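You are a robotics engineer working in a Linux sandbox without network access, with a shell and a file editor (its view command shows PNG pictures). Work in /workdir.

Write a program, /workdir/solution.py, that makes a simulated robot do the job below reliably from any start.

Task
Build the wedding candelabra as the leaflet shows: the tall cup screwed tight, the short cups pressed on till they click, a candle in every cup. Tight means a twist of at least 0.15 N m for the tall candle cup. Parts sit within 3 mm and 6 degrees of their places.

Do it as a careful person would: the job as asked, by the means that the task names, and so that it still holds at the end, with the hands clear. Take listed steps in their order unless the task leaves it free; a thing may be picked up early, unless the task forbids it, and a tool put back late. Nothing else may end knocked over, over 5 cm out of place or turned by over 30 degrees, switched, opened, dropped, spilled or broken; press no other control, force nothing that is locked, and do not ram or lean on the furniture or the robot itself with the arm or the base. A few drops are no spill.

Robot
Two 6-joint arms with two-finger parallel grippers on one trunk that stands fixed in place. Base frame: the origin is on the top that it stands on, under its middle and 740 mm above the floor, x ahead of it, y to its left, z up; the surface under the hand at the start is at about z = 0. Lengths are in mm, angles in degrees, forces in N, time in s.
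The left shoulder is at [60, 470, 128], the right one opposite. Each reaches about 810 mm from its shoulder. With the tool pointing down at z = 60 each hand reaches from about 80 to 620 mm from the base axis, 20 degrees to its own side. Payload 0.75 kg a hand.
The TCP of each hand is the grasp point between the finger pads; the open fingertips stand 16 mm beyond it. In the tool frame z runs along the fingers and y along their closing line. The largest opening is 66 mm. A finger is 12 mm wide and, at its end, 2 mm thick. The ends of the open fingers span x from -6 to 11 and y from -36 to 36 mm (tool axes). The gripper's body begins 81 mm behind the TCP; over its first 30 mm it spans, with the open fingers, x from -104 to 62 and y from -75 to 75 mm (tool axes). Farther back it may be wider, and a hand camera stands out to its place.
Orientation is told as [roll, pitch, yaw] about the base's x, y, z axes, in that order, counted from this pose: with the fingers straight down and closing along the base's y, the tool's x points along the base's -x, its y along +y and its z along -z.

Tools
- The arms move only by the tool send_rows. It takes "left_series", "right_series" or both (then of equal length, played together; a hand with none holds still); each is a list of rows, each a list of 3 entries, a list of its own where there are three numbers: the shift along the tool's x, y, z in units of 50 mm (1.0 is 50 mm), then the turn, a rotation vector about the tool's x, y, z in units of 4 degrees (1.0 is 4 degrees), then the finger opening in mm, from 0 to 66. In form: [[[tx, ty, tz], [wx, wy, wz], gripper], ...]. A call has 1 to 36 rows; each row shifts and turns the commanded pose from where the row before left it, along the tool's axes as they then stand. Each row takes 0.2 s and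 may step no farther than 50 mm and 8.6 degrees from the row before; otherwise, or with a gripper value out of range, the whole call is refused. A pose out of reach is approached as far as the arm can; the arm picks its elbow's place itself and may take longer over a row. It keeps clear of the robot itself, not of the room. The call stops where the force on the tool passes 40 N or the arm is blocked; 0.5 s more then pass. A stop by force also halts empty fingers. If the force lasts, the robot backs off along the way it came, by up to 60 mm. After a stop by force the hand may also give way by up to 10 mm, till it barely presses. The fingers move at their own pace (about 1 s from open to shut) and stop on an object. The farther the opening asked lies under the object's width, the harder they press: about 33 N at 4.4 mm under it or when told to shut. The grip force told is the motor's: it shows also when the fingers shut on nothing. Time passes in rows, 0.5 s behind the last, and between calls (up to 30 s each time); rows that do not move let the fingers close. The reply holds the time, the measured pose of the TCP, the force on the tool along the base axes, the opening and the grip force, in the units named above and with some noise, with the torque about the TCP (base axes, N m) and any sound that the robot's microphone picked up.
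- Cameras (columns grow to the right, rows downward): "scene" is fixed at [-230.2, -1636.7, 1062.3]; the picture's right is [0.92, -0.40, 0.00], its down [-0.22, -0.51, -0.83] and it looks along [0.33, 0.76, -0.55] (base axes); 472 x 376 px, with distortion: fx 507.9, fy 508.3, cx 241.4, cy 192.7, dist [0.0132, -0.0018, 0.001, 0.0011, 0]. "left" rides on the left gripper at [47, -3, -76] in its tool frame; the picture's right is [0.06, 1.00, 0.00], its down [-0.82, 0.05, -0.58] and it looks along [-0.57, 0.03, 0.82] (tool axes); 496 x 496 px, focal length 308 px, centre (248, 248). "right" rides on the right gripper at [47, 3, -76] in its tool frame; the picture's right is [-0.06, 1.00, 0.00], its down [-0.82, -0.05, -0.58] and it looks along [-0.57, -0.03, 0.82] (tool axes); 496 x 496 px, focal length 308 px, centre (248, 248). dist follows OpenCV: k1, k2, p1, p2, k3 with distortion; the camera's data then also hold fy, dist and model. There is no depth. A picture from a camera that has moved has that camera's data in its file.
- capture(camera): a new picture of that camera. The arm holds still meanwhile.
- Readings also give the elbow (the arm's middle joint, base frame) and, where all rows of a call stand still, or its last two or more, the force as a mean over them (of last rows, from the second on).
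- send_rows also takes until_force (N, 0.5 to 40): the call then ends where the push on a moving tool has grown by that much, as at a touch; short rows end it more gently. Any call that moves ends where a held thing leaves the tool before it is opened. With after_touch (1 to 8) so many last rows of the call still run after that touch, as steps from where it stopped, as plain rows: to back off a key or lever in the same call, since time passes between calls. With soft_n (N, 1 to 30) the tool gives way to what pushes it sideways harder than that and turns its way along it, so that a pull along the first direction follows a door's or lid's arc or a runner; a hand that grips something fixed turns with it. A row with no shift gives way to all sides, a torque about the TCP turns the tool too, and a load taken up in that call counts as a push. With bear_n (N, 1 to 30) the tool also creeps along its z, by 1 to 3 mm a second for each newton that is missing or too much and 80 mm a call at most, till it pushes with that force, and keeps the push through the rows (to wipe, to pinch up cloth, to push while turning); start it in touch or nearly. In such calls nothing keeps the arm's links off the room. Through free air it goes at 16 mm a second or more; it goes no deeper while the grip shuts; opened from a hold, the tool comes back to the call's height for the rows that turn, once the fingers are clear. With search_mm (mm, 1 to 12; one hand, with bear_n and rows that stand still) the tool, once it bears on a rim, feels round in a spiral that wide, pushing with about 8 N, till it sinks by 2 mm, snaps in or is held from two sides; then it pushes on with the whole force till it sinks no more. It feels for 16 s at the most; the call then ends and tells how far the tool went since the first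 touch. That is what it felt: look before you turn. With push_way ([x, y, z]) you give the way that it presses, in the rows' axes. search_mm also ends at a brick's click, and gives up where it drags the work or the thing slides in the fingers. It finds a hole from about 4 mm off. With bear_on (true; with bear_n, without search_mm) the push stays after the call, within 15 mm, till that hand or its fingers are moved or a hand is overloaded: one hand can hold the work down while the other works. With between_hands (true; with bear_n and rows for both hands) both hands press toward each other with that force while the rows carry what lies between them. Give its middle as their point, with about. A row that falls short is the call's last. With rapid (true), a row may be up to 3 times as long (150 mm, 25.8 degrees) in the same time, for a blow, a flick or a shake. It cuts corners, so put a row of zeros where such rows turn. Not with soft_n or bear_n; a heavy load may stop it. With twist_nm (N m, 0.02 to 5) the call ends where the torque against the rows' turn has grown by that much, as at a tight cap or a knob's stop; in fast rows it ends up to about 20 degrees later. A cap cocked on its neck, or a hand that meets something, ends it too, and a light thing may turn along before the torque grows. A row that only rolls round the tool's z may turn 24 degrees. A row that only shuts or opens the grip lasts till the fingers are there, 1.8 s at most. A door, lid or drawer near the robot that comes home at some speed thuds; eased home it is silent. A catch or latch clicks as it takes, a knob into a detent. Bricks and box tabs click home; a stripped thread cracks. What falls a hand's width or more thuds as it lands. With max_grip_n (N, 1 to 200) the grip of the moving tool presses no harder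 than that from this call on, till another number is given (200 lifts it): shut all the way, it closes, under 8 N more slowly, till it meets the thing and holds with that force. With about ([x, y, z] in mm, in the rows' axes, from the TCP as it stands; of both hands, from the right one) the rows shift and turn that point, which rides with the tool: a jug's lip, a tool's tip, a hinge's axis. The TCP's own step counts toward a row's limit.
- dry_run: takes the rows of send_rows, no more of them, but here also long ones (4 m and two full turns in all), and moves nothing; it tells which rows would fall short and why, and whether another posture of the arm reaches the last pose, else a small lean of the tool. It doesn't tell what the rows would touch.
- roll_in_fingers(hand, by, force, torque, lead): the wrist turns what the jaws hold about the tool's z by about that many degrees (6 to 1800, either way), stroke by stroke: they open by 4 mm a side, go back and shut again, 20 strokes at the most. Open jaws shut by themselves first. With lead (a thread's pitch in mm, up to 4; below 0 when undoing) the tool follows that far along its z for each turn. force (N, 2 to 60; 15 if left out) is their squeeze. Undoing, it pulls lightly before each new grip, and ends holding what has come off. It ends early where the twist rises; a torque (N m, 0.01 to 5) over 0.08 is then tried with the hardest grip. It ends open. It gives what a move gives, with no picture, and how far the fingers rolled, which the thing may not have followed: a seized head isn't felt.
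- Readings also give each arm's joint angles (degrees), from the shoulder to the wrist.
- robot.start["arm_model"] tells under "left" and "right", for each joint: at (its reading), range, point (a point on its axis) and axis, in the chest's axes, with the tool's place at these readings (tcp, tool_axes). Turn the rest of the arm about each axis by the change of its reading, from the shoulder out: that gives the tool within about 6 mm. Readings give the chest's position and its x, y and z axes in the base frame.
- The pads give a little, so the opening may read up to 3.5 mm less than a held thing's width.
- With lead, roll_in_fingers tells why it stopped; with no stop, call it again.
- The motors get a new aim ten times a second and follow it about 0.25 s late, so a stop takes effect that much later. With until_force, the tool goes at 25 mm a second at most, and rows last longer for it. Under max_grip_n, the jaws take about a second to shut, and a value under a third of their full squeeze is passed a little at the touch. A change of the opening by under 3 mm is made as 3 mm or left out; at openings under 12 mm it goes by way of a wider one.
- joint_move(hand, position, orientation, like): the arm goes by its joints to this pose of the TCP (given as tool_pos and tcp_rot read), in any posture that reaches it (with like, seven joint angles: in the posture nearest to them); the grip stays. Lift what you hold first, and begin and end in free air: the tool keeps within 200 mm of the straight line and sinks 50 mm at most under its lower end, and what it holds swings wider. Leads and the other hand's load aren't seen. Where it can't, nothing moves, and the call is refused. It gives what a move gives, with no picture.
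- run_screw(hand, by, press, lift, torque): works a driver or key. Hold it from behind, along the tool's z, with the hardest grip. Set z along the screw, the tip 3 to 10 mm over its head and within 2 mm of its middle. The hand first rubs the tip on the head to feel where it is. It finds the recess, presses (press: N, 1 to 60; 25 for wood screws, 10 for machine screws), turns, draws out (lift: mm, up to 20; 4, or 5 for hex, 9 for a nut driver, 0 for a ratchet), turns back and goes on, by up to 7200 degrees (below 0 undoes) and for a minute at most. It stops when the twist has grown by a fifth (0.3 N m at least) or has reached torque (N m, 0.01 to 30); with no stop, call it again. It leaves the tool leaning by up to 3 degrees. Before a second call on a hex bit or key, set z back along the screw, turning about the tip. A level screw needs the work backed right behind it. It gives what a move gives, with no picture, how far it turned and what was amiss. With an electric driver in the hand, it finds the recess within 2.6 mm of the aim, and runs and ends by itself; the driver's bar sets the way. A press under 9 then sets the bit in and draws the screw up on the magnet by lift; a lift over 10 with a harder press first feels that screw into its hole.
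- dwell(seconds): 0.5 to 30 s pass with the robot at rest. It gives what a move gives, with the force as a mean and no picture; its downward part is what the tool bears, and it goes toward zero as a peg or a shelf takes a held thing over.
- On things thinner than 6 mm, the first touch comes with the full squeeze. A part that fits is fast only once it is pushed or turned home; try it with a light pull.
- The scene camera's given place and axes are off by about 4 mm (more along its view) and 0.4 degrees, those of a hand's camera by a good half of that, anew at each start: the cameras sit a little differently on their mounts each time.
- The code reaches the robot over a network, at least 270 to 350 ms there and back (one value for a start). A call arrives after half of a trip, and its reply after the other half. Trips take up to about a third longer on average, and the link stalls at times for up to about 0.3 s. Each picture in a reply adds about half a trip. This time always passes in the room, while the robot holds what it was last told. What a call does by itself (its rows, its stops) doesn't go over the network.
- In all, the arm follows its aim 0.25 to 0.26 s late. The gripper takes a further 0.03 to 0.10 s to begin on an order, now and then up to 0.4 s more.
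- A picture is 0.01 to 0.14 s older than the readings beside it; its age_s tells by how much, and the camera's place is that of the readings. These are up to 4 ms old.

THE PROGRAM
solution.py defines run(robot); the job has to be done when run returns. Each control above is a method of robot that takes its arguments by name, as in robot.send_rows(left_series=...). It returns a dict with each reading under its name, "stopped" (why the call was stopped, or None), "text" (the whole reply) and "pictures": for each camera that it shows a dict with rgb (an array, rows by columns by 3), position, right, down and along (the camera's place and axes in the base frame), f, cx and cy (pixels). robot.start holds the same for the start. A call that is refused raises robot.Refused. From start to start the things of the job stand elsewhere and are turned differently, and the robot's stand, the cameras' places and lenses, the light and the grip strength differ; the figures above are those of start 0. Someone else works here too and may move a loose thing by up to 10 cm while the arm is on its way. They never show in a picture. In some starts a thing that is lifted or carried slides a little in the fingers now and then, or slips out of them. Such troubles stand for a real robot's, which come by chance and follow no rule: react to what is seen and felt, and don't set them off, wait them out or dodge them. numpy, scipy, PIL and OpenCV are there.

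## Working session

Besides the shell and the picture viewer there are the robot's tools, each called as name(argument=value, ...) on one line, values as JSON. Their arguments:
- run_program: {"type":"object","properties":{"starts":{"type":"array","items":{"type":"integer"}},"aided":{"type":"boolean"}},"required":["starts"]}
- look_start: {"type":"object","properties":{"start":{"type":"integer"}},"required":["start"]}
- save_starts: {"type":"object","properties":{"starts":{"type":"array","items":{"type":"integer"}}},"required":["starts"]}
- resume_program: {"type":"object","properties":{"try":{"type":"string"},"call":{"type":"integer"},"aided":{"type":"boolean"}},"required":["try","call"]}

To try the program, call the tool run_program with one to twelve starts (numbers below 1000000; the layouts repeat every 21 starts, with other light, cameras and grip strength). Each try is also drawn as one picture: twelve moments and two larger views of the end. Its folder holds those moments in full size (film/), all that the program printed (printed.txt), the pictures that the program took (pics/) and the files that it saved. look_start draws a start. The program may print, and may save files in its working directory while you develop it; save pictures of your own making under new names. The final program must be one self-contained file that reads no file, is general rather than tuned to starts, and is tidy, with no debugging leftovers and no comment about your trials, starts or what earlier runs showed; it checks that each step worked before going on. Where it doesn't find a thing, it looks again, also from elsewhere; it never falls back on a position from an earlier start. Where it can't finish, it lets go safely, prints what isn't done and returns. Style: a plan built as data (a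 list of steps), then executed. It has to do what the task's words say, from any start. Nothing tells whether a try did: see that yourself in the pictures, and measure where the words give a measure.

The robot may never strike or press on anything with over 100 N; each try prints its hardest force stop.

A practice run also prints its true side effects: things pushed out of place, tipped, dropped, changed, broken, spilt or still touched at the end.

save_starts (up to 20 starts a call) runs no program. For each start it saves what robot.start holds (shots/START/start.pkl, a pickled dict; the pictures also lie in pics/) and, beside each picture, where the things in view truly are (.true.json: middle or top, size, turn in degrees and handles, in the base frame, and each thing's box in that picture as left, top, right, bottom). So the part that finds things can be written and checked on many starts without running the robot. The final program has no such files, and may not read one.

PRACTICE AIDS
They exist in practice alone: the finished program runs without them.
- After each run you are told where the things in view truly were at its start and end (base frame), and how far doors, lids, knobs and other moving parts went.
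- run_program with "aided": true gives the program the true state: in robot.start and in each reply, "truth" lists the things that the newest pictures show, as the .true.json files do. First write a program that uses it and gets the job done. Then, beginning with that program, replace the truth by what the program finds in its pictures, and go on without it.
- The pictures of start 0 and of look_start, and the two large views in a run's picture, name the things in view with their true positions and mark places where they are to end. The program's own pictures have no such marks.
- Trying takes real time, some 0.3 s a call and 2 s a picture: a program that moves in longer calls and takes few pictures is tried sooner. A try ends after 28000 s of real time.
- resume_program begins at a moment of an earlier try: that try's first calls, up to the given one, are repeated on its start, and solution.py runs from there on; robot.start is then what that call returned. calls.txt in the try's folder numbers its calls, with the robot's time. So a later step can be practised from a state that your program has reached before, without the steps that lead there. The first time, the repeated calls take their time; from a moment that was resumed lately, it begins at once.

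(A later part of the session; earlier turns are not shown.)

```bash
cd /workdir && cat src/60_bench.py src/70_grips.py
```

```text
# ---------------------------------------------------------------- what stands on the table

PARTS = {RING: 1, CROSSPIECE: 1, COLUMN: 1, TALL_CUP: 1, SHORT_CUP: 4, DISH: 4, CANDLE: 5}
BRASS = (SHORT_CUP, TALL_CUP, COLUMN)
ROBOT_BULK = [(*at[:2], radius, top) for at in SHOULDER.values() for radius, top in ((105, 22), (62, 160))]
ROBOT_BULK.append((0, 0, 48, 600))
# azimuth and radius about the shoulder, and tilt: from there the cameras see the whole work place
STATIONS = {"right": [(-75, 250, -20), (-25, 250, -20), (25, 250, -20), (70, 250, -20), (75, 400, -5), (50, 420, -5),
                      (25, 420, -5), (0, 400, -5), (-30, 400, -5)],
            "left": [(-30, 300, -10), (-55, 300, -15), (-78, 300, -10), (-75, 440, -5), (-55, 440, -5), (-35, 440, -5)]}
PARKED = {"right": (-20, 300, 280, 0, 0, 0), "left": (10, 300, 280, 0, 0, 0)}
# yaw, tilt, distance and roll of views round a point
NEAR_ORBIT = [(0, 0, 290, 0), (45, 0, 300, 0), (80, 10, 290, 0), (40, 30, 350, 0), (0, 35, 390, 0), (-40, 30, 350, 0),
              (-80, 10, 290, 0), (-45, -10, 290, 0), (0, -20, 280, 0), (0, 5, 320, 20), (0, 5, 320, -20)]
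FAR_ORBIT = [(0, 35, 430, 0), (20, 40, 470, 0), (-20, 40, 470, 0), (0, 48, 580, 0), (15, 45, 560, 0), (-15, 45, 560, 0)]


def hand_balls(gap):
    """Balls (x, y, z, radius) in the tool frame that together fill the hand; the fingers' ends come first."""
    balls = []
    for z in (15, 8, 0, -10, -20, -32, -45, -58):
        radius = min(1 + (16 - z) / 4, 11)
        for x in np.linspace(-2 - 0.37 * (16 - z) + radius, 9 + 0.18 * (16 - z) - radius, 3):
            balls += [(x, sign * (gap / 2 + radius), z, radius) for sign in (-1, 1)]
    balls += [(x, y, -96, 15) for x in (-22, 0, 22) for y in range(-60, 61, 20)]
    balls += [(x, y, -96, 15) for x in (-45, -67, -89) for y in (-20, 0, 20)]
    balls += [(52, y, -84, 22) for y in (-10, 10)]
    return np.array(balls + [(0, 0, z, 42) for z in (-130, -165, -200)])


def looking_at(side, point, yaw, tilt, distance, roll):
    azimuth = polar(side, shift(*point))[0]
    return (shift(*point) @ tool_axes(azimuth + yaw, tilt) @ turn("x", roll)
            @ shift(0.23 * distance - 47, 0, 76 - 0.973 * distance))


class Clutter:
    """Whatever else stands about, as the distance to it from any point."""
    CELL, LOW, SIZE = 5.0, np.array([-250.0, -900.0, 0.0]), (210, 320, 80)

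    def __init__(self, points, things):
        for x, y, radius, top in np.vstack([thing.bulk for thing in things] + [ROBOT_BULK]):
            points = points[(norm(points[:, :2] - (x, y)) > radius + 14) | (points[:, 2] > top + 30)]
        cells = np.int32((points - self.LOW) / self.CELL)
        cells = cells[((cells >= (0, 0, 4)) & (cells < self.SIZE)).all(1)]
        filled = np.zeros(self.SIZE, bool)
        filled[tuple(cells.T)] = True
        labels, _ = ndimage.label(ndimage.binary_dilation(filled), np.ones((3, 3, 3)))
        filled &= (np.bincount(labels[filled]) >= 12)[labels]
        levels = np.arange(self.SIZE[2])
        filled = levels < ndimage.grey_closing((filled * (levels + 1)).max(2), 7)[..., None]
        filled[0, 0, 0] = True
        self.distances = np.float32(ndimage.distance_transform_edt(~filled) - 0.5) * self.CELL

    def distance(self, points):
        cells = np.int32((points - self.LOW) / self.CELL).clip(0, np.array(self.SIZE) - 1)
        return self.distances[tuple(np.moveaxis(cells, -1, 0))]


class Bench:
    """The arms, the things that they know of, and the ways between them."""

    def __init__(self, robot):
        self.arms = {side: Arm(robot, side) for side in SHOULDER}
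        self.things, self.plinth, self.clutter, self.spots = [], None, None, None

    def loose(self, shape):
        return [thing for thing in self.things if thing.shape is shape and not thing.placed]

    def standing(self, *left_out):
        held = [arm.held for arm in self.arms.values()]
        return [thing for thing in self.things if thing not in held and thing not in left_out]

    # ---- room

    def room(self, arm, poses, gap, things, carried=None, bulk=()):
        """For each tool pose, how far the hand, the forearm and what is carried stay from everything."""
        balls = hand_balls(gap)
        if carried:
            points = apply(carried.pose, carried.shape.underside)
            balls = np.vstack([balls, np.c_[points, np.zeros(len(points))]])
        centres = np.einsum("nij,mj->nmi", poses[:, :3, :3], balls[:, :3]) + poses[:, None, :3, 3]
        waist, shoulder = np.degrees(inverse(arm.side, poses).T[:2])
        elbow = (turn("z", waist) @ turn("y", shoulder))[:, :3, :3] @ (ELBOW_OFFSET, 0, UPPER_ARM) + SHOULDER[arm.side]
        wrist = poses[:, :3, 3] - HAND * poses[:, :3, 2]
        forearm = wrist[:, None] + (elbow - wrist)[:, None] * np.array([0.15, 0.3, 0.45, 0.6])[:, None]
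        centres, radii = np.hstack([centres, forearm]), np.r_[balls[:, 3], [32] * 4]
        x, y, z = np.moveaxis(centres, -1, 0)
        room = z + 16 * (np.arange(len(radii)) < 24)
        if self.clutter:
            room = np.minimum(room, self.clutter.distance(centres))
        for u, v, radius, top in np.vstack([thing.bulk for thing in things] + [ROBOT_BULK] + list(bulk)):
            room = np.minimum(room, np.hypot(np.maximum(np.hypot(x - u, y - v) - radius, 0), np.maximum(z - top, 0)))
        return (room - radii).min(1)

    def route(self, arm, start, goal, gap, things, carried=None):
        """Corners (polar values) of a way with room to spare: up, in, round the shoulder, out and down."""
        def raised(values, height):
            tries = values + np.outer(np.arange(0, max(height - values[2], 0) + 1, 5), [0, 0, 1, 0, 0, 0])
            return tries[max(np.argmin(np.r_[arm.reaches(from_polar(arm.side, tries)), False]) - 1, 0)]

        start, end = polar(arm.side, start), polar(arm.side, goal)
        best_room, best = 4.0, None
        ways = sorted(product([0] + list(range(100, 401, 40)), (900, 480, 400, 320)),
                      key=lambda way: max(way[0], start[2], end[2]) + max(max(start[1], end[1]) - way[1], 0))
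        for height, radius in ways:
            first, last = raised(start, height), raised(end, height)
            corners = [first] + [np.r_[c[0], np.clip(c[1], 170, radius), max(c[2], height), c[3:]]
                                 for c in (first, last) if height or radius < 900] + [last]
            poses = np.vstack([sweep(arm.side, a, b, 14) for a, b in zip(corners, corners[1:])])
            if arm.reaches(poses[:-1]).all():
                room = self.room(arm, poses, gap, things, carried).min()
                if room > best_room:
                    best_room, best = room, [start] + corners + [end]
                if room > 22:
                    break
        return best

    def travel(self, arm, goal):
        for other in self.arms.values():
            if other is not arm and norm(other.goal[:3, 3] - from_polar(other.side, PARKED[other.side])[:3, 3]) > 150:
                self.go(other, from_polar(other.side, PARKED[other.side]))
        self.go(arm, goal)

    def go(self, arm, goal):
        corners = self.route(arm, arm.goal, goal, max(arm.gap, arm.opening), self.standing(), arm.held)
        if corners is None:
            raise Trouble(f"the {arm.side} arm finds no clear way")
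        legs = [sweep(arm.side, a, b, 26 if arm.held else 33, eased=True) for a, b in zip(corners, corners[1:])
                if norm(b - a) > 0.01]
        arm.lag = arm.lag / 2
        arm.follow(np.vstack(legs + [goal[None]]))

    def views_from(self, arm, poses):
        views = []
        for pose in poses:
            if arm.reaches(pose) and self.room(arm, pose[None], OPEN, self.standing())[0] > 30:
                self.travel(arm, pose)
                views.append(arm.look())
        return views

    # ---- finding things

    def pairs(self, arm, turned=0.0):
        """Two views side by side from each of the arm's stations."""
        stations = [from_polar(arm.side, (azimuth + turned, radius, 265, 0, tilt, 0))
                    for azimuth, radius, tilt in STATIONS[arm.side]]
        pairs = [self.views_from(arm, [station @ shift(y=-20), station @ shift(y=20)]) for station in stations]
        return [pair for pair in pairs if len(pair) == 2]

    def orbit(self, arm, point, views, lowest=200):
        poses = [looking_at(arm.side, point, *view) for view in views]
        return self.views_from(arm, [pose for pose in poses if pose[2, 3] > lowest])

    def survey(self):
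        """Calibrates the arms, and finds the plinth, the parts and what else is in the way."""
        right, left = self.arms["right"], self.arms["left"]
        pairs = self.pairs(right)
        found = [spot for view, _ in pairs for spot in Mosaic([view], TABLE_LOW, TABLE_HIGH).spot(SLAB, 1, least=0.45)]
        if not found:
            raise Trouble("the plinth is not to be seen")
        pose = max(found, key=lambda spot: spot[1])[0]
        plinth = Thing(SLAB, shift(*pose[:2, 3]) @ turn("z", wrap(yaw_of(pose), 90)), placed=True)
        views = self.orbit(right, np.r_[plinth.xy, PLINTH_TOP], NEAR_ORBIT)
        left_pairs = self.pairs(left)
        views += self.orbit(left, np.r_[plinth.xy, PLINTH_TOP], FAR_ORBIT)
        dishes = Mosaic([view for view, _ in left_pairs], (60, -100), (400, 260)).spot(DISH, 3, least=0.6)
        for pose, _ in sorted(dishes, key=lambda spot: norm(spot[0][:2, 3] - (200, 200)))[:1]:
            views += self.orbit(left, pose[:3, 3] + (0, 0, 35), NEAR_ORBIT, lowest=225)
        pairs += left_pairs
        views += [view for pair in pairs for view in pair]
        calibrate(views, plinth)
        for arm in self.arms.values():
            arm.goal = arm.true_pose(arm.aim)
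        self.plinth, self.things = plinth, [plinth]
        mosaic = Mosaic(views, TABLE_LOW, TABLE_HIGH)
        self.add_parts(mosaic)
        candles = np.array([candle.xy for candle in self.loose(CANDLE)])
        if len(candles) > 1:
            x, y = np.linalg.svd(candles - candles.mean(0))[2][0]
            self.things.append(Thing(RACK, shift(*candles.mean(0)) @ turn("z", np.degrees(np.arctan2(y, x)))))
        self.clutter = Clutter(np.vstack([stereo_points(*pair) for pair in pairs]), self.things)
        wood = ndimage.uniform_filter(mosaic.layer("wood", 0.0), 25)
        spots = mosaic.grid[::8, ::8][wood[::8, ::8] > 0.6]
        self.spots = spots[(abs(spots - (300, plinth.xy[1] / 2 - 100)) < (190, 330)).all(1)]

    def add_parts(self, mosaic):
        """Adds the parts that the views show standing and that are not yet known."""
        for shape, count in PARTS.items():
            missing = count - sum(thing.shape is shape for thing in self.things)
            found = []
            for guess, _ in mosaic.spot(shape, 20, RACK_FLOOR * (shape is CANDLE), 0.15 if shape is CANDLE else 0.5):
                if missing and all(norm(guess[:2, 3] - thing.xy) > 15 for thing in self.standing()):
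                    views = nearest_views(mosaic.views, shape, guess)
                    fits = {kind: fit(kind, guess, views, (4, 4, 0, 0, 0, 3 * bool(shape.period)))
                            for kind in (BRASS if shape in BRASS else [shape])}
                    if max(fits, key=lambda kind: fits[kind][1]) is shape and fits[shape][1] > 0.5:
                        found.append(fits[shape])
            for pose, _ in sorted(found, key=lambda result: -result[1]):
                if missing and all(norm(pose[:2, 3] - thing.xy) > 15 for thing in self.standing()):
                    self.things.append(Thing(shape, pose))
                    missing -= 1
# ---------------------------------------------------------------- choosing grips

PAD = 3.5       # the middle of the finger pads lies this far along the tool's x
SQUEEZE = {RING: 25, COLUMN: 40, CROSSPIECE: 40, TALL_CUP: 40, DISH: 20, SHORT_CUP: 40, CANDLE: 20}
# the tilts at which a part can be held, the best one first
TILTS = {RING: (15, 0, 30), COLUMN: (15, 0, 30, 45), CROSSPIECE: (10, 0, 20), TALL_CUP: (0, 15, 30, 45),
         DISH: (15, 0, 30, 42), SHORT_CUP: (10, 0, 20, 30, 45), CANDLE: (35, 15, 25, 45, 52, 60)}


@dataclass
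class Move:
    """How one arm takes a thing and sets it down."""
    thing: Thing
    arm: Arm
    grip: np.ndarray        # the tool's pose in the thing's frame
    spin: np.ndarray        # the turn about its own axis after which the grip applies to it as it lies
    place: np.ndarray
    cost: float


def opening_for(shape):
    return shape.width + 12


def release_for(shape):
    return shape.width + (5 if shape is RING else 9)


def grips_on(shape, tilts):
    """Tool poses in the part's frame, each with a cost."""
    if shape is RING:
        holds = [turn("z", rose) @ shift(ROSES[0, 0]) @ turn("z", yaw) for rose in (0, 45) for yaw in (90, 270)]
    else:
        holds = [turn("z", 45 * (shape is CROSSPIECE))]
    return [(hold @ shift(z=shape.grip_height) @ tool_axes(0, tilt) @ shift(-PAD), ((tilt - tilts[0]) / 22) ** 2)
            for hold in holds for tilt in tilts]


def spins_of(shape):
    return turn("z", np.arange(0, 360, shape.period or 10.0))


def hardship(bench, arm, poses, lift, gap, things, bulk=()):
    """What it costs to work in each of these tool poses and to rise from it; endless where that can't be done."""
    costs = np.full(len(poses), np.inf)
    possible = arm.reaches(poses) & arm.reaches(shift(z=lift) @ poses)
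    if possible.any():
        poses = poses[possible]
        room = bench.room(arm, poses, gap, things, bulk=bulk)
        _, _, elbow, roll, wrist, spin = np.degrees(arm.joints_for(shift(z=lift) @ poses)).T
        strain = ((roll / 50) ** 2 + (spin / 70) ** 2 + (np.maximum(52 - elbow, 0) / 10) ** 2
                  + (np.maximum(28 - wrist, 0) / 10) ** 2)
        costs[possible] = np.where((room > 1.5) & (abs(spin) < 115), strain + (np.maximum(15 - room, 0) / 5) ** 2, np.inf)
    return costs


def lift_for(shape):
    return 50 if shape is CANDLE else 40


def plan_move(bench, thing, place, entry, sides, tilts=None, bulk=()):
    """The best way for one arm to bring the thing to a place, into which it sinks by entry; None if there is none.

    The thing must also be free to be taken from among the further bulk given.
    """
    shape, others, spins, moves = thing.shape, bench.standing(thing), spins_of(thing.shape), []
    for side, (grip, cost) in product(sides, grips_on(shape, tilts or TILTS[shape])):
        arm = bench.arms[side]
        taking = hardship(bench, arm, thing.pose @ spins @ grip, lift_for(shape), opening_for(shape), others, bulk)
        if taking.min() < np.inf:
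            setting = hardship(bench, arm, place @ spins @ grip, entry + 25, release_for(shape), others, bulk)
            moves += [Move(thing, arm, grip, spins[i], place @ spins[j], cost + taking[i] + setting[j] + (side == "left"))
                      for i in np.argsort(taking)[:2] for j in np.argsort(setting)[:2]]
    for move in sorted(moves, key=lambda move: move.cost)[:8]:
        start = shift(z=lift_for(shape)) @ thing.pose @ move.spin @ move.grip
        goal = shift(z=entry + 20) @ move.place @ move.grip
        if move.cost < np.inf and bench.route(move.arm, start, goal, shape.width, others, Thing(shape, inv(move.grip))):
            return move
    return None


def plan_relay(bench, thing, place, entry, tilts=None, bulk=()):
    """The best way to bring the thing to a free spot, from which the right arm can take it on to its place."""
    taken = np.vstack([other.bulk for other in bench.standing()] + [ROBOT_BULK] + list(bulk))
    room = np.minimum((norm(bench.spots[:, None] - taken[:, :2]) - taken[:, 2]).min(1),
                      bench.clutter.distance(np.c_[bench.spots, np.full(len(bench.spots), 10.0)]))
    far_left = thing.xy[1] > bench.plinth.xy[1] + 90
    wanted = (210, -30) if far_left else (270, bench.plinth.xy[1] - 200)
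    merit = np.minimum(room - thing.shape.width / 2, 60) - 0.15 * norm(bench.spots - wanted)
    source, best = thing.pose, None
    for _ in range(10):
        spot = bench.spots[merit.argmax()]
        merit[norm(bench.spots - spot) < 30] = -np.inf
        first = plan_move(bench, thing, shift(*spot), 0, SHOULDER)
        if first:
            thing.pose = shift(*spot)
            second = plan_move(bench, thing, place, entry, ["right"], tilts, bulk)
            thing.pose = source
            if second and (best is None or first.cost + second.cost < best.cost):
                best = first
                best.cost += second.cost
    return best
```

```bash
cd /workdir && cat src/80_skills.py src/90_plan.py dev/tail_dev.py dev/tail_t1.py dev/plan0.py; cat build.py
```

```text
# ---------------------------------------------------------------- handling

IN_HAND = (3, 0.6, 3, 0.8, 4, 0.8)      # how a part may shift and turn in the fingers, in the tool's axes


def lower(arm, goal, stride=6.0):
    """Brings the tool straight down through free air, in steps that correct its drift."""
    height, free = arm.goal[2, 3] - goal[2, 3], None
    for step, height in enumerate(np.linspace(height, 0, int(max(height, 0) / stride) + 2)[1:]):
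        if step:
            arm.learn()
        arm.follow([shift(z=height) @ goal])
        free = arm.support if free is None else min(free, arm.support) if step > 1 else arm.support
        if arm.support > free + 9:
            raise Trouble("the hand meets something on its way down")


def rise(arm, height, stride=5.0):
    poses = shift(z=np.linspace(0, height, int(height / stride) + 2)[1:]) @ arm.goal
    arm.follow([pose for pose in poses if arm.reaches(pose)] or [arm.goal])


def sight_loose(bench, thing, view):
    shape = thing.shape
    pose, quality = fit(shape, thing.pose, [view], (4, 4, 0, 0, 0, 3 * bool(shape.period)), bench.standing(thing))
    if quality < 0.4:
        raise Trouble(f"the {shape.name} is not where it was")
    thing.pose = pose


def take(bench, move):
    arm, thing, shape = move.arm, move.thing, move.thing.shape
    above = shift(z=shape.height - shape.grip_height + 35)
    bench.travel(arm, above @ thing.pose @ move.spin @ move.grip)
    arm.set_fingers(opening_for(shape))
    sight_loose(bench, thing, arm.look())
    grasp = thing.pose @ move.spin @ move.grip
    arm.follow([shift(z=-8) @ above @ grasp])
    arm.align(MIDDLE, grasp[:2, 3], 1.2)
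    lower(arm, grasp, stride=8)
    for _ in range(3):
        if arm.miss()[2] > 1.5:
            arm.learn(1.0)
            arm.follow([grasp])
    arm.align(MIDDLE, grasp[:2, 3], 0.9)
    arm.set_fingers(0, SQUEEZE[shape])
    if not -6 < arm.gap - shape.width < 2.5:
        raise Trouble(f"the fingers shut to {arm.gap:.0f} mm on the {shape.name}")
    pose = inv(arm.pose) @ thing.pose @ move.spin
    thing.pose = shift(y=-apply(pose, move.grip[:3, 3])[1]) @ pose
    arm.held = thing
    rise(arm, lift_for(shape), stride=4)


def sight_held(arm):
    """Looks how the part lies in the fingers; returns the view, without the part."""
    view, thing = arm.look(), arm.held
    pose, quality = fit(thing.shape, view.tool @ thing.pose, [view], IN_HAND, pivot=inv(thing.pose))
    if quality < 0.3:
        raise Trouble(f"the {thing.shape.name} is not seen in the fingers")
    thing.pose = inv(view.tool) @ pose
    view.cover(thing.shape, pose)
    return view


def height_over(arm, place):
    return (arm.pose @ arm.held.pose)[2, 3] - place[2, 3]


def dip(arm, place, height, free, push):
    """Lowers the part by the shoulder alone, which keeps it from drifting; says whether it got down to the height."""
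    step = -2.0 / arm.slope(LIFT, arm.held.pose[:3, 3])[2]
    arm.turn_only({LIFT: step})
    for _ in range(12):
        if height_over(arm, place) < height or arm.support > free + push:
            break
        arm.drive([arm.aim + step * np.eye(6)[LIFT]])
    return height_over(arm, place) < height


def sink(arm, place, free, push):
    """Lowers the part till it bears with the push; returns how far above its place it is then."""
    goal = place @ inv(arm.held.pose)
    aim = height_over(arm, place)
    while arm.support < free + push and aim > -12:
        aim -= 5.0 if aim > 12 else 2.0
        arm.follow([shift(z=aim) @ goal])
    return height_over(arm, place)


def insert(arm, place, gates):
    """Threads the part over or into its counterpart, which narrows at each of the gates' heights."""
    bottom = arm.held.pose[:3, 3]
    goal = place @ inv(arm.held.pose)
    for gate in gates:
        for offset in np.vstack([MIDDLE, circle(1.0, 0, 5), circle(2.0, 0, 7)]):
            lower(arm, shift(*offset) @ shift(z=gate + 4) @ goal, stride=5)
            free = arm.support
            arm.align(bottom, (place[:3, 3] + offset)[:2], 0.45)
            if dip(arm, place, max(gate - 3, 1.5), free, 6):
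                break
            arm.follow([shift(z=gate + height) @ goal for height in (4, 8, 12)])
        else:
            raise Trouble(f"the {arm.held.shape.name} does not go in")
        arm.goal = shift(z=height_over(arm, place)) @ goal
    return sink(arm, place, free, 5), free


def let_go(arm, place):
    thing = arm.held
    arm.turn_only({})
    arm.set_fingers(release_for(thing.shape))
    thing.pose, arm.held, arm.goal = place, None, arm.pose
    rise(arm, thing.shape.height - thing.shape.grip_height + 35)


def set_down(bench, move):
    arm = move.arm
    bench.travel(arm, shift(z=35) @ move.place @ inv(arm.held.pose))
    sight_held(arm)
    lower(arm, shift(z=6) @ move.place @ inv(arm.held.pose))
    if sink(arm, move.place, arm.support, 3) > 3:
        raise Trouble(f"the {move.thing.shape.name} does not come down on the table")
    let_go(arm, move.place)
# ---------------------------------------------------------------- the plan

@dataclass
class Step:
    shape: Shape
    seat: np.ndarray        # where the part belongs, in the plinth's frame
    gates: tuple            # the heights above its seat at which the way in narrows
    tilts: tuple = None

    @property
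    def entry(self):
        return self.gates[0]


HUB = POST_TOP - 14
CUP_SEATS = [end + (0, 0, HUB + STEP_TOP) for end in ARM_ENDS[[0, 1, 3, 2]]]
CANDLE_SEATS = [seat + (0, 0, 17) for seat in CUP_SEATS]
CANDLE_SEATS.insert(2, np.array([0, 0, POST_TOP + 38]))
PLAN = ([Step(RING, shift(z=PLINTH_TOP), (STUD_TOP - PLINTH_TOP, 8)),
         Step(COLUMN, shift(z=DOME_TOP), (STUD_TOP - DOME_TOP, POST_TOP - DOME_TOP)),
         Step(CROSSPIECE, shift(z=HUB), (STUD_TOP - HUB, POST_TOP - HUB)),
         Step(TALL_CUP, shift(z=POST_TOP), (STUD_TOP - POST_TOP,), tilts=(0,))]
        + [Step(DISH, shift(*seat) @ shift(z=PAN_TOP - STEP_TOP), (PIN_TOP - PAN_TOP, STEP_TOP - PAN_TOP))
           for seat in CUP_SEATS]
        + [Step(SHORT_CUP, shift(*seat), (PIN_TOP - STEP_TOP,), tilts=(10, 0, 20)) for seat in CUP_SEATS]
        + [Step(CANDLE, shift(*seat), (22,)) for seat in CANDLE_SEATS])
# ---- development harness
import pickle,time,os,traceback,base64,zlib
np.set_printoptions(suppress=True,precision=1,linewidth=220,floatmode='fixed')
class DEV: calls=0;raw=[];log=None;n=0;truth=None;quiet=True;views=[]
def say(*a):
    if DEV.log is None: DEV.log=open('log.txt','w')
    print(*a,file=DEV.log,flush=True)
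class Spy:
    def __init__(s,robot): s._r=robot;s.start=robot.start;s.Refused=robot.Refused;DEV.truth=robot.start.get('truth')
    def __getattr__(s,name):
        def f(**k):
            r=getattr(s._r,name)(**k);DEV.calls+=1
            if r.get('truth'): DEV.truth=r['truth']
            return r
        return f
_call=Arm.call
def call(self,control,**k):
    t=_call(self,control,**k);r=self.reply;s=self.side
    DEV.raw.append((DEV.calls,s,control,self.command.copy(),self.goal.copy(),{a[len(s)+1:]:b for a,b in r.items() if a.startswith(s)},r['clock'],self.held and self.held.shape.name,self.heading.copy()))
    extra={a:b for a,b in k.items() if 'series' not in a and control!='joint_move'};n=len(k.get(s+'_series',[]))
    odd=control not in('send_rows','joint_move') or r['stopped'] or any(w in t for w in('click','thud','crack','sound','out of reach','slip','slid')) or control=='send_rows' and set(extra)-{'max_grip_n'}
    if not DEV.quiet or odd:
        pt=self.held.pose[:3,3] if self.held else MIDDLE;az=turn('z',-np.degrees(self.joints[0]))
        say(f'#{DEV.calls} {s[0]} n{n} at',apply(self.pose,pt),'miss',apply(az,self.miss(pt)),'F',apply(az,r[s+'_contact_force']),'S%.1f'%self.support,'gap',self.gap,extra or '',('\n     '+' '.join(l for l in t.split('\n') if not l.startswith(('left_','right_','chest','clock')))[:420]) if odd else '')
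    return t
Arm.call=call
_fit=fit
def fit(shape,pose,views,spread,others=(),pivot=np.eye(4)):
    p,q=_fit(shape,pose,views,spread,others,pivot)
    if not DEV.quiet and views:
        DEV.n+=1;say(f'   fit{DEV.n} {shape.name} q{q:.2f} d',untwist(inv(pose@pivot)@p@pivot),'at',p[:3,3],f'lean {lean_of(p):.1f} yaw {yaw_of(p):.1f}')
        ims=[]
        for v in views[:3]:
            im=cv2.resize(v.image,None,fx=2,fy=2,interpolation=cv2.INTER_CUBIC)
            P,_=shape.edges(apply(inv(p),v.camera[:3,3]));u=v.project(apply(p,P))
            if not len(u): continue
            for (x,y),o in zip((u+.5)*2-.5,v.shows(u)):
                if 0<=x<990 and 0<=y<990: im[int(y+.5),int(x+.5)]=(0,255,255) if o else (255,0,0)
            u=u.clip(0,495);h=int(np.clip(np.ptp(u,axis=0).max()*.6+15,50,248));x,y=np.int32(np.clip((u.min(0)+u.max(0))/2,h,496-h))*2
            ims.append(cv2.resize(im[y-2*h:y+2*h,x-2*h:x+2*h],(400,400),interpolation=cv2.INTER_AREA))
        if ims: cv2.imwrite(f'fit{DEV.n:03d}.jpg',np.hstack(ims)[...,::-1],[1,92])
        DEV.views.append((DEV.n,shape.name,pose,p,q,[(v.arm.side,v.joints,v.gap,getattr(v,'number',None)) for v in views],spread,pivot))
    return p,q
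_look=Arm.look
def look(self):
    v=_look(self);v.number=DEV.calls
    if not DEV.quiet and DEV.truth:
        p=self.pose[:2,3];T=sorted(DEV.truth,key=lambda t:norm(np.array(t['centre'][:2])-p))[:3]
        say(f'#{DEV.calls} look',*[(t['name'][-10:],t['centre'],t['yaw'],t['tilt']) for t in T])
    return v
Arm.look=look
NAMES={s.name:s for s in(SLAB,RACK,*PARTS)}
def state_of(b,**more):
    return dict(calls=DEV.calls,arms={k:dict({n:getattr(a,n) for n in a.__dict__ if n not in('robot','reply','held','side')},held=a.held and b.things.index(a.held)) for k,a in b.arms.items()},
        things=[(t.shape.name,t.pose,t.placed) for t in b.things],H=np.uint8((b.clutter.distances<0).sum(2)),spots=b.spots,**more)
def save(b,name,**more):
    pickle.dump(state_of(b,**more),open(f'state_{name}.pkl','wb'));say(f'== state {name} at call {DEV.calls}')
def restore(robot,d):
    b=Bench.__new__(Bench);b.things=[Thing(NAMES[n],p,f) for n,p,f in d['things']];b.plinth=b.things[0];b.spots=d['spots'];b.arms={}
    for k,v in d['arms'].items():
        a=b.arms[k]=Arm.__new__(Arm);a.__dict__.update(v,robot=robot,side=k,reply=robot.start);a.held=v['held'] and b.things[v['held']]
    c=b.clutter=Clutter.__new__(Clutter);c.distances=np.float32(ndimage.distance_transform_edt(~(np.arange(80)<d['H'][...,None]))-.5)*5
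    DEV.calls=d['calls'];return b
def begin(robot):
    robot=Spy(robot)
    if 'STATE' in globals(): b=restore(robot,pickle.loads(zlib.decompress(base64.b64decode(STATE))))
    else:
        b=Bench(robot);t=time.process_time();b.survey();say('survey',[sum(t.shape is s for t in b.things) for s in PARTS],'cpu %.0f'%(time.process_time()-t),'clock',b.arms['left'].reply['clock']);save(b,'survey')
    DEV.quiet=False;return b
def finish(): pickle.dump((DEV.raw,DEV.views),open('raw.pkl','wb'))
def vantages(bench,arm,place,entry):
    goal=place@inv(arm.held.pose);fw=-goal[:3,0]*[1,1,0];fw/=norm(fw);V=[]
    for up,ahead in((38,28),(22,0)):
        bench.travel(arm,shift(*(fw*ahead+[0,0,entry+up]))@goal) if not V else arm.follow([shift(z=entry+38)@goal,shift(z=entry+30)@goal,shift(z=entry+up)@goal])
        V.append(sight_held(arm))
    return V
def run(robot):
    try:
        b=begin(robot)
        for i,step in enumerate(PLAN[:3]):
            if b.loose(step.shape)==[]: continue
            t=b.loose(step.shape)[0];place=b.plinth.pose@step.seat
            m=plan_move(b,t,place,step.entry,['right'],step.tilts);a=m.arm
            say('STEP',t.shape.name,polar('right',t.pose@m.spin@m.grip),polar('right',m.place@m.grip),m.cost)
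            take(b,m);V=vantages(b,a,m.place,step.entry)
            old=b.plinth.pose;b.plinth.pose,q=fit(SLAB,old,V,(2,2,0,0,0,1));m.place=b.plinth.pose@inv(old)@m.place
            p,q=fit(POST,b.plinth.pose,V,(1,1,.5,0,0,0),[t for t in b.standing() if t.placed and t is not b.plinth]);m.place=p@inv(b.plinth.pose)@m.place
            say('insert',m.place[:3,3]);h,free=insert(a,m.place,step.gates);say('height',h)
            let_go(a,m.place);t.placed=True
            fit(t.shape,t.pose,[a.look()],(1,1,2,1,1,2*bool(t.shape.period)))
            save(b,str(i))
    except Exception: say(traceback.format_exc())
    finish()
# offline: play the whole plan on the layouts' true positions, with the clutter of a similar start
exec(open('/workdir/dev/off.py').read())
NAMES={s.name:s for s in(SLAB,RACK,*PARTS)}
def bench_of(st):
    d=pickle.load(open(f'/workdir/dev/bench{st}.pkl','rb'));b=Bench(FakeRobot(d['start']))
    for k,a in b.arms.items(): a.errors=d['errors'][k]
    b.things=[Thing(NAMES[n],p) for n,p in d['things']];b.plinth=b.things[0];b.plinth.placed=True
    c=b.clutter=Clutter.__new__(Clutter);f=np.arange(80)*5<ndimage.grey_closing(d['H'],7)[...,None];c.distances=np.float32(ndimage.distance_transform_edt(~f)-.5)*5
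    s=d['spots'];b.spots=s[(abs(s - (300, b.plinth.xy[1] / 2 - 100)) < (190, 330)).all(1)]
    return b
def say(m):
    a=polar(m.arm.side,m.thing.pose@m.spin@m.grip);c=polar(m.arm.side,m.place@m.grip)
    return '%s t%.0f y%.0f>%.0f c%.1f'%(m.arm.side[0],a[4],a[3],c[3],m.cost)
if __name__=='__main__':
  for st in map(int,sys.argv[1:]):
    b=bench_of(st);o=[];t0=time.time()
    for i,step in enumerate(PLAN):
        if step.shape is CROSSPIECE:
            for t in [t for t in b.things if t.shape in(TALL_CUP,DISH,SHORT_CUP,CANDLE)]:
                last=max(k for k,s in enumerate(PLAN) if s.shape is (t.shape if t.shape is not CANDLE else SHORT_CUP));s=[s for s in PLAN if s.shape is t.shape][0]
                bulk=[Thing(s.shape,b.plinth.pose@s.seat).bulk for s in PLAN[i:last+1]]
                c=min(hardship(b,a,t.pose@spins_of(t.shape)@g,lift_for(t.shape),opening_for(t.shape),b.standing(t),bulk).min()+k for a in b.arms.values() for g,k in grips_on(t.shape,s.tilts or TILTS[t.shape]))
                if c>3:
                    m=plan_relay(b,t,b.plinth.pose@s.seat,s.entry,s.tilts,bulk[:1]);o.append('[clear %s %.1f (%d,%d) %s]'%(t.shape.name,c,*t.xy,m and say(m)+'(%d,%d)'%tuple(m.place[:2,3])))
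                    if m: t.pose=m.place
        place=b.plinth.pose@step.seat
        M=[m for t in b.loose(step.shape) for m in [plan_move(b,t,place,step.entry,SHOULDER,step.tilts)] if m]
        m=min(M,key=lambda m:m.cost,default=None)
        if m is None or m.cost>8:
            R=[r for t in b.loose(step.shape)[:2] for r in [plan_relay(b,t,place,step.entry,step.tilts)] if r]
            r=min(R,key=lambda m:m.cost,default=None)
            if r and(m is None or r.cost+3<m.cost):
                o.append('[relay %s (%d,%d) %s]'%(say(r),*r.place[:2,3],m and round(m.cost,1)));r.thing.pose=r.place;m=plan_move(b,r.thing,place,step.entry,SHOULDER,step.tilts)
        if m is None: o.append(step.shape.name+' FAIL');t=b.loose(step.shape)[0]
        else: o.append(step.shape.name[:4]+' '+say(m));t=m.thing
        t.pose=place;t.placed=True
    print(st,'%.0fs'%(time.time()-t0),' | '.join(o))
import glob,sys,base64,zlib
s='\n\n'.join(open(f).read().rstrip()+'\n' for f in sorted(glob.glob('/workdir/src/*.py')))
for t in sys.argv[1:]:
    if t.endswith('.pkl'): s+='\nSTATE=%r\n'%base64.b64encode(zlib.compress(open(t,'rb').read())).decode()
    else: s+='\n\n'+open(f'/workdir/dev/{t}.py').read()
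open('/workdir/solution.py','w').write(s);compile(s,'solution.py','exec');print(s.count('\n'),'lines')
```

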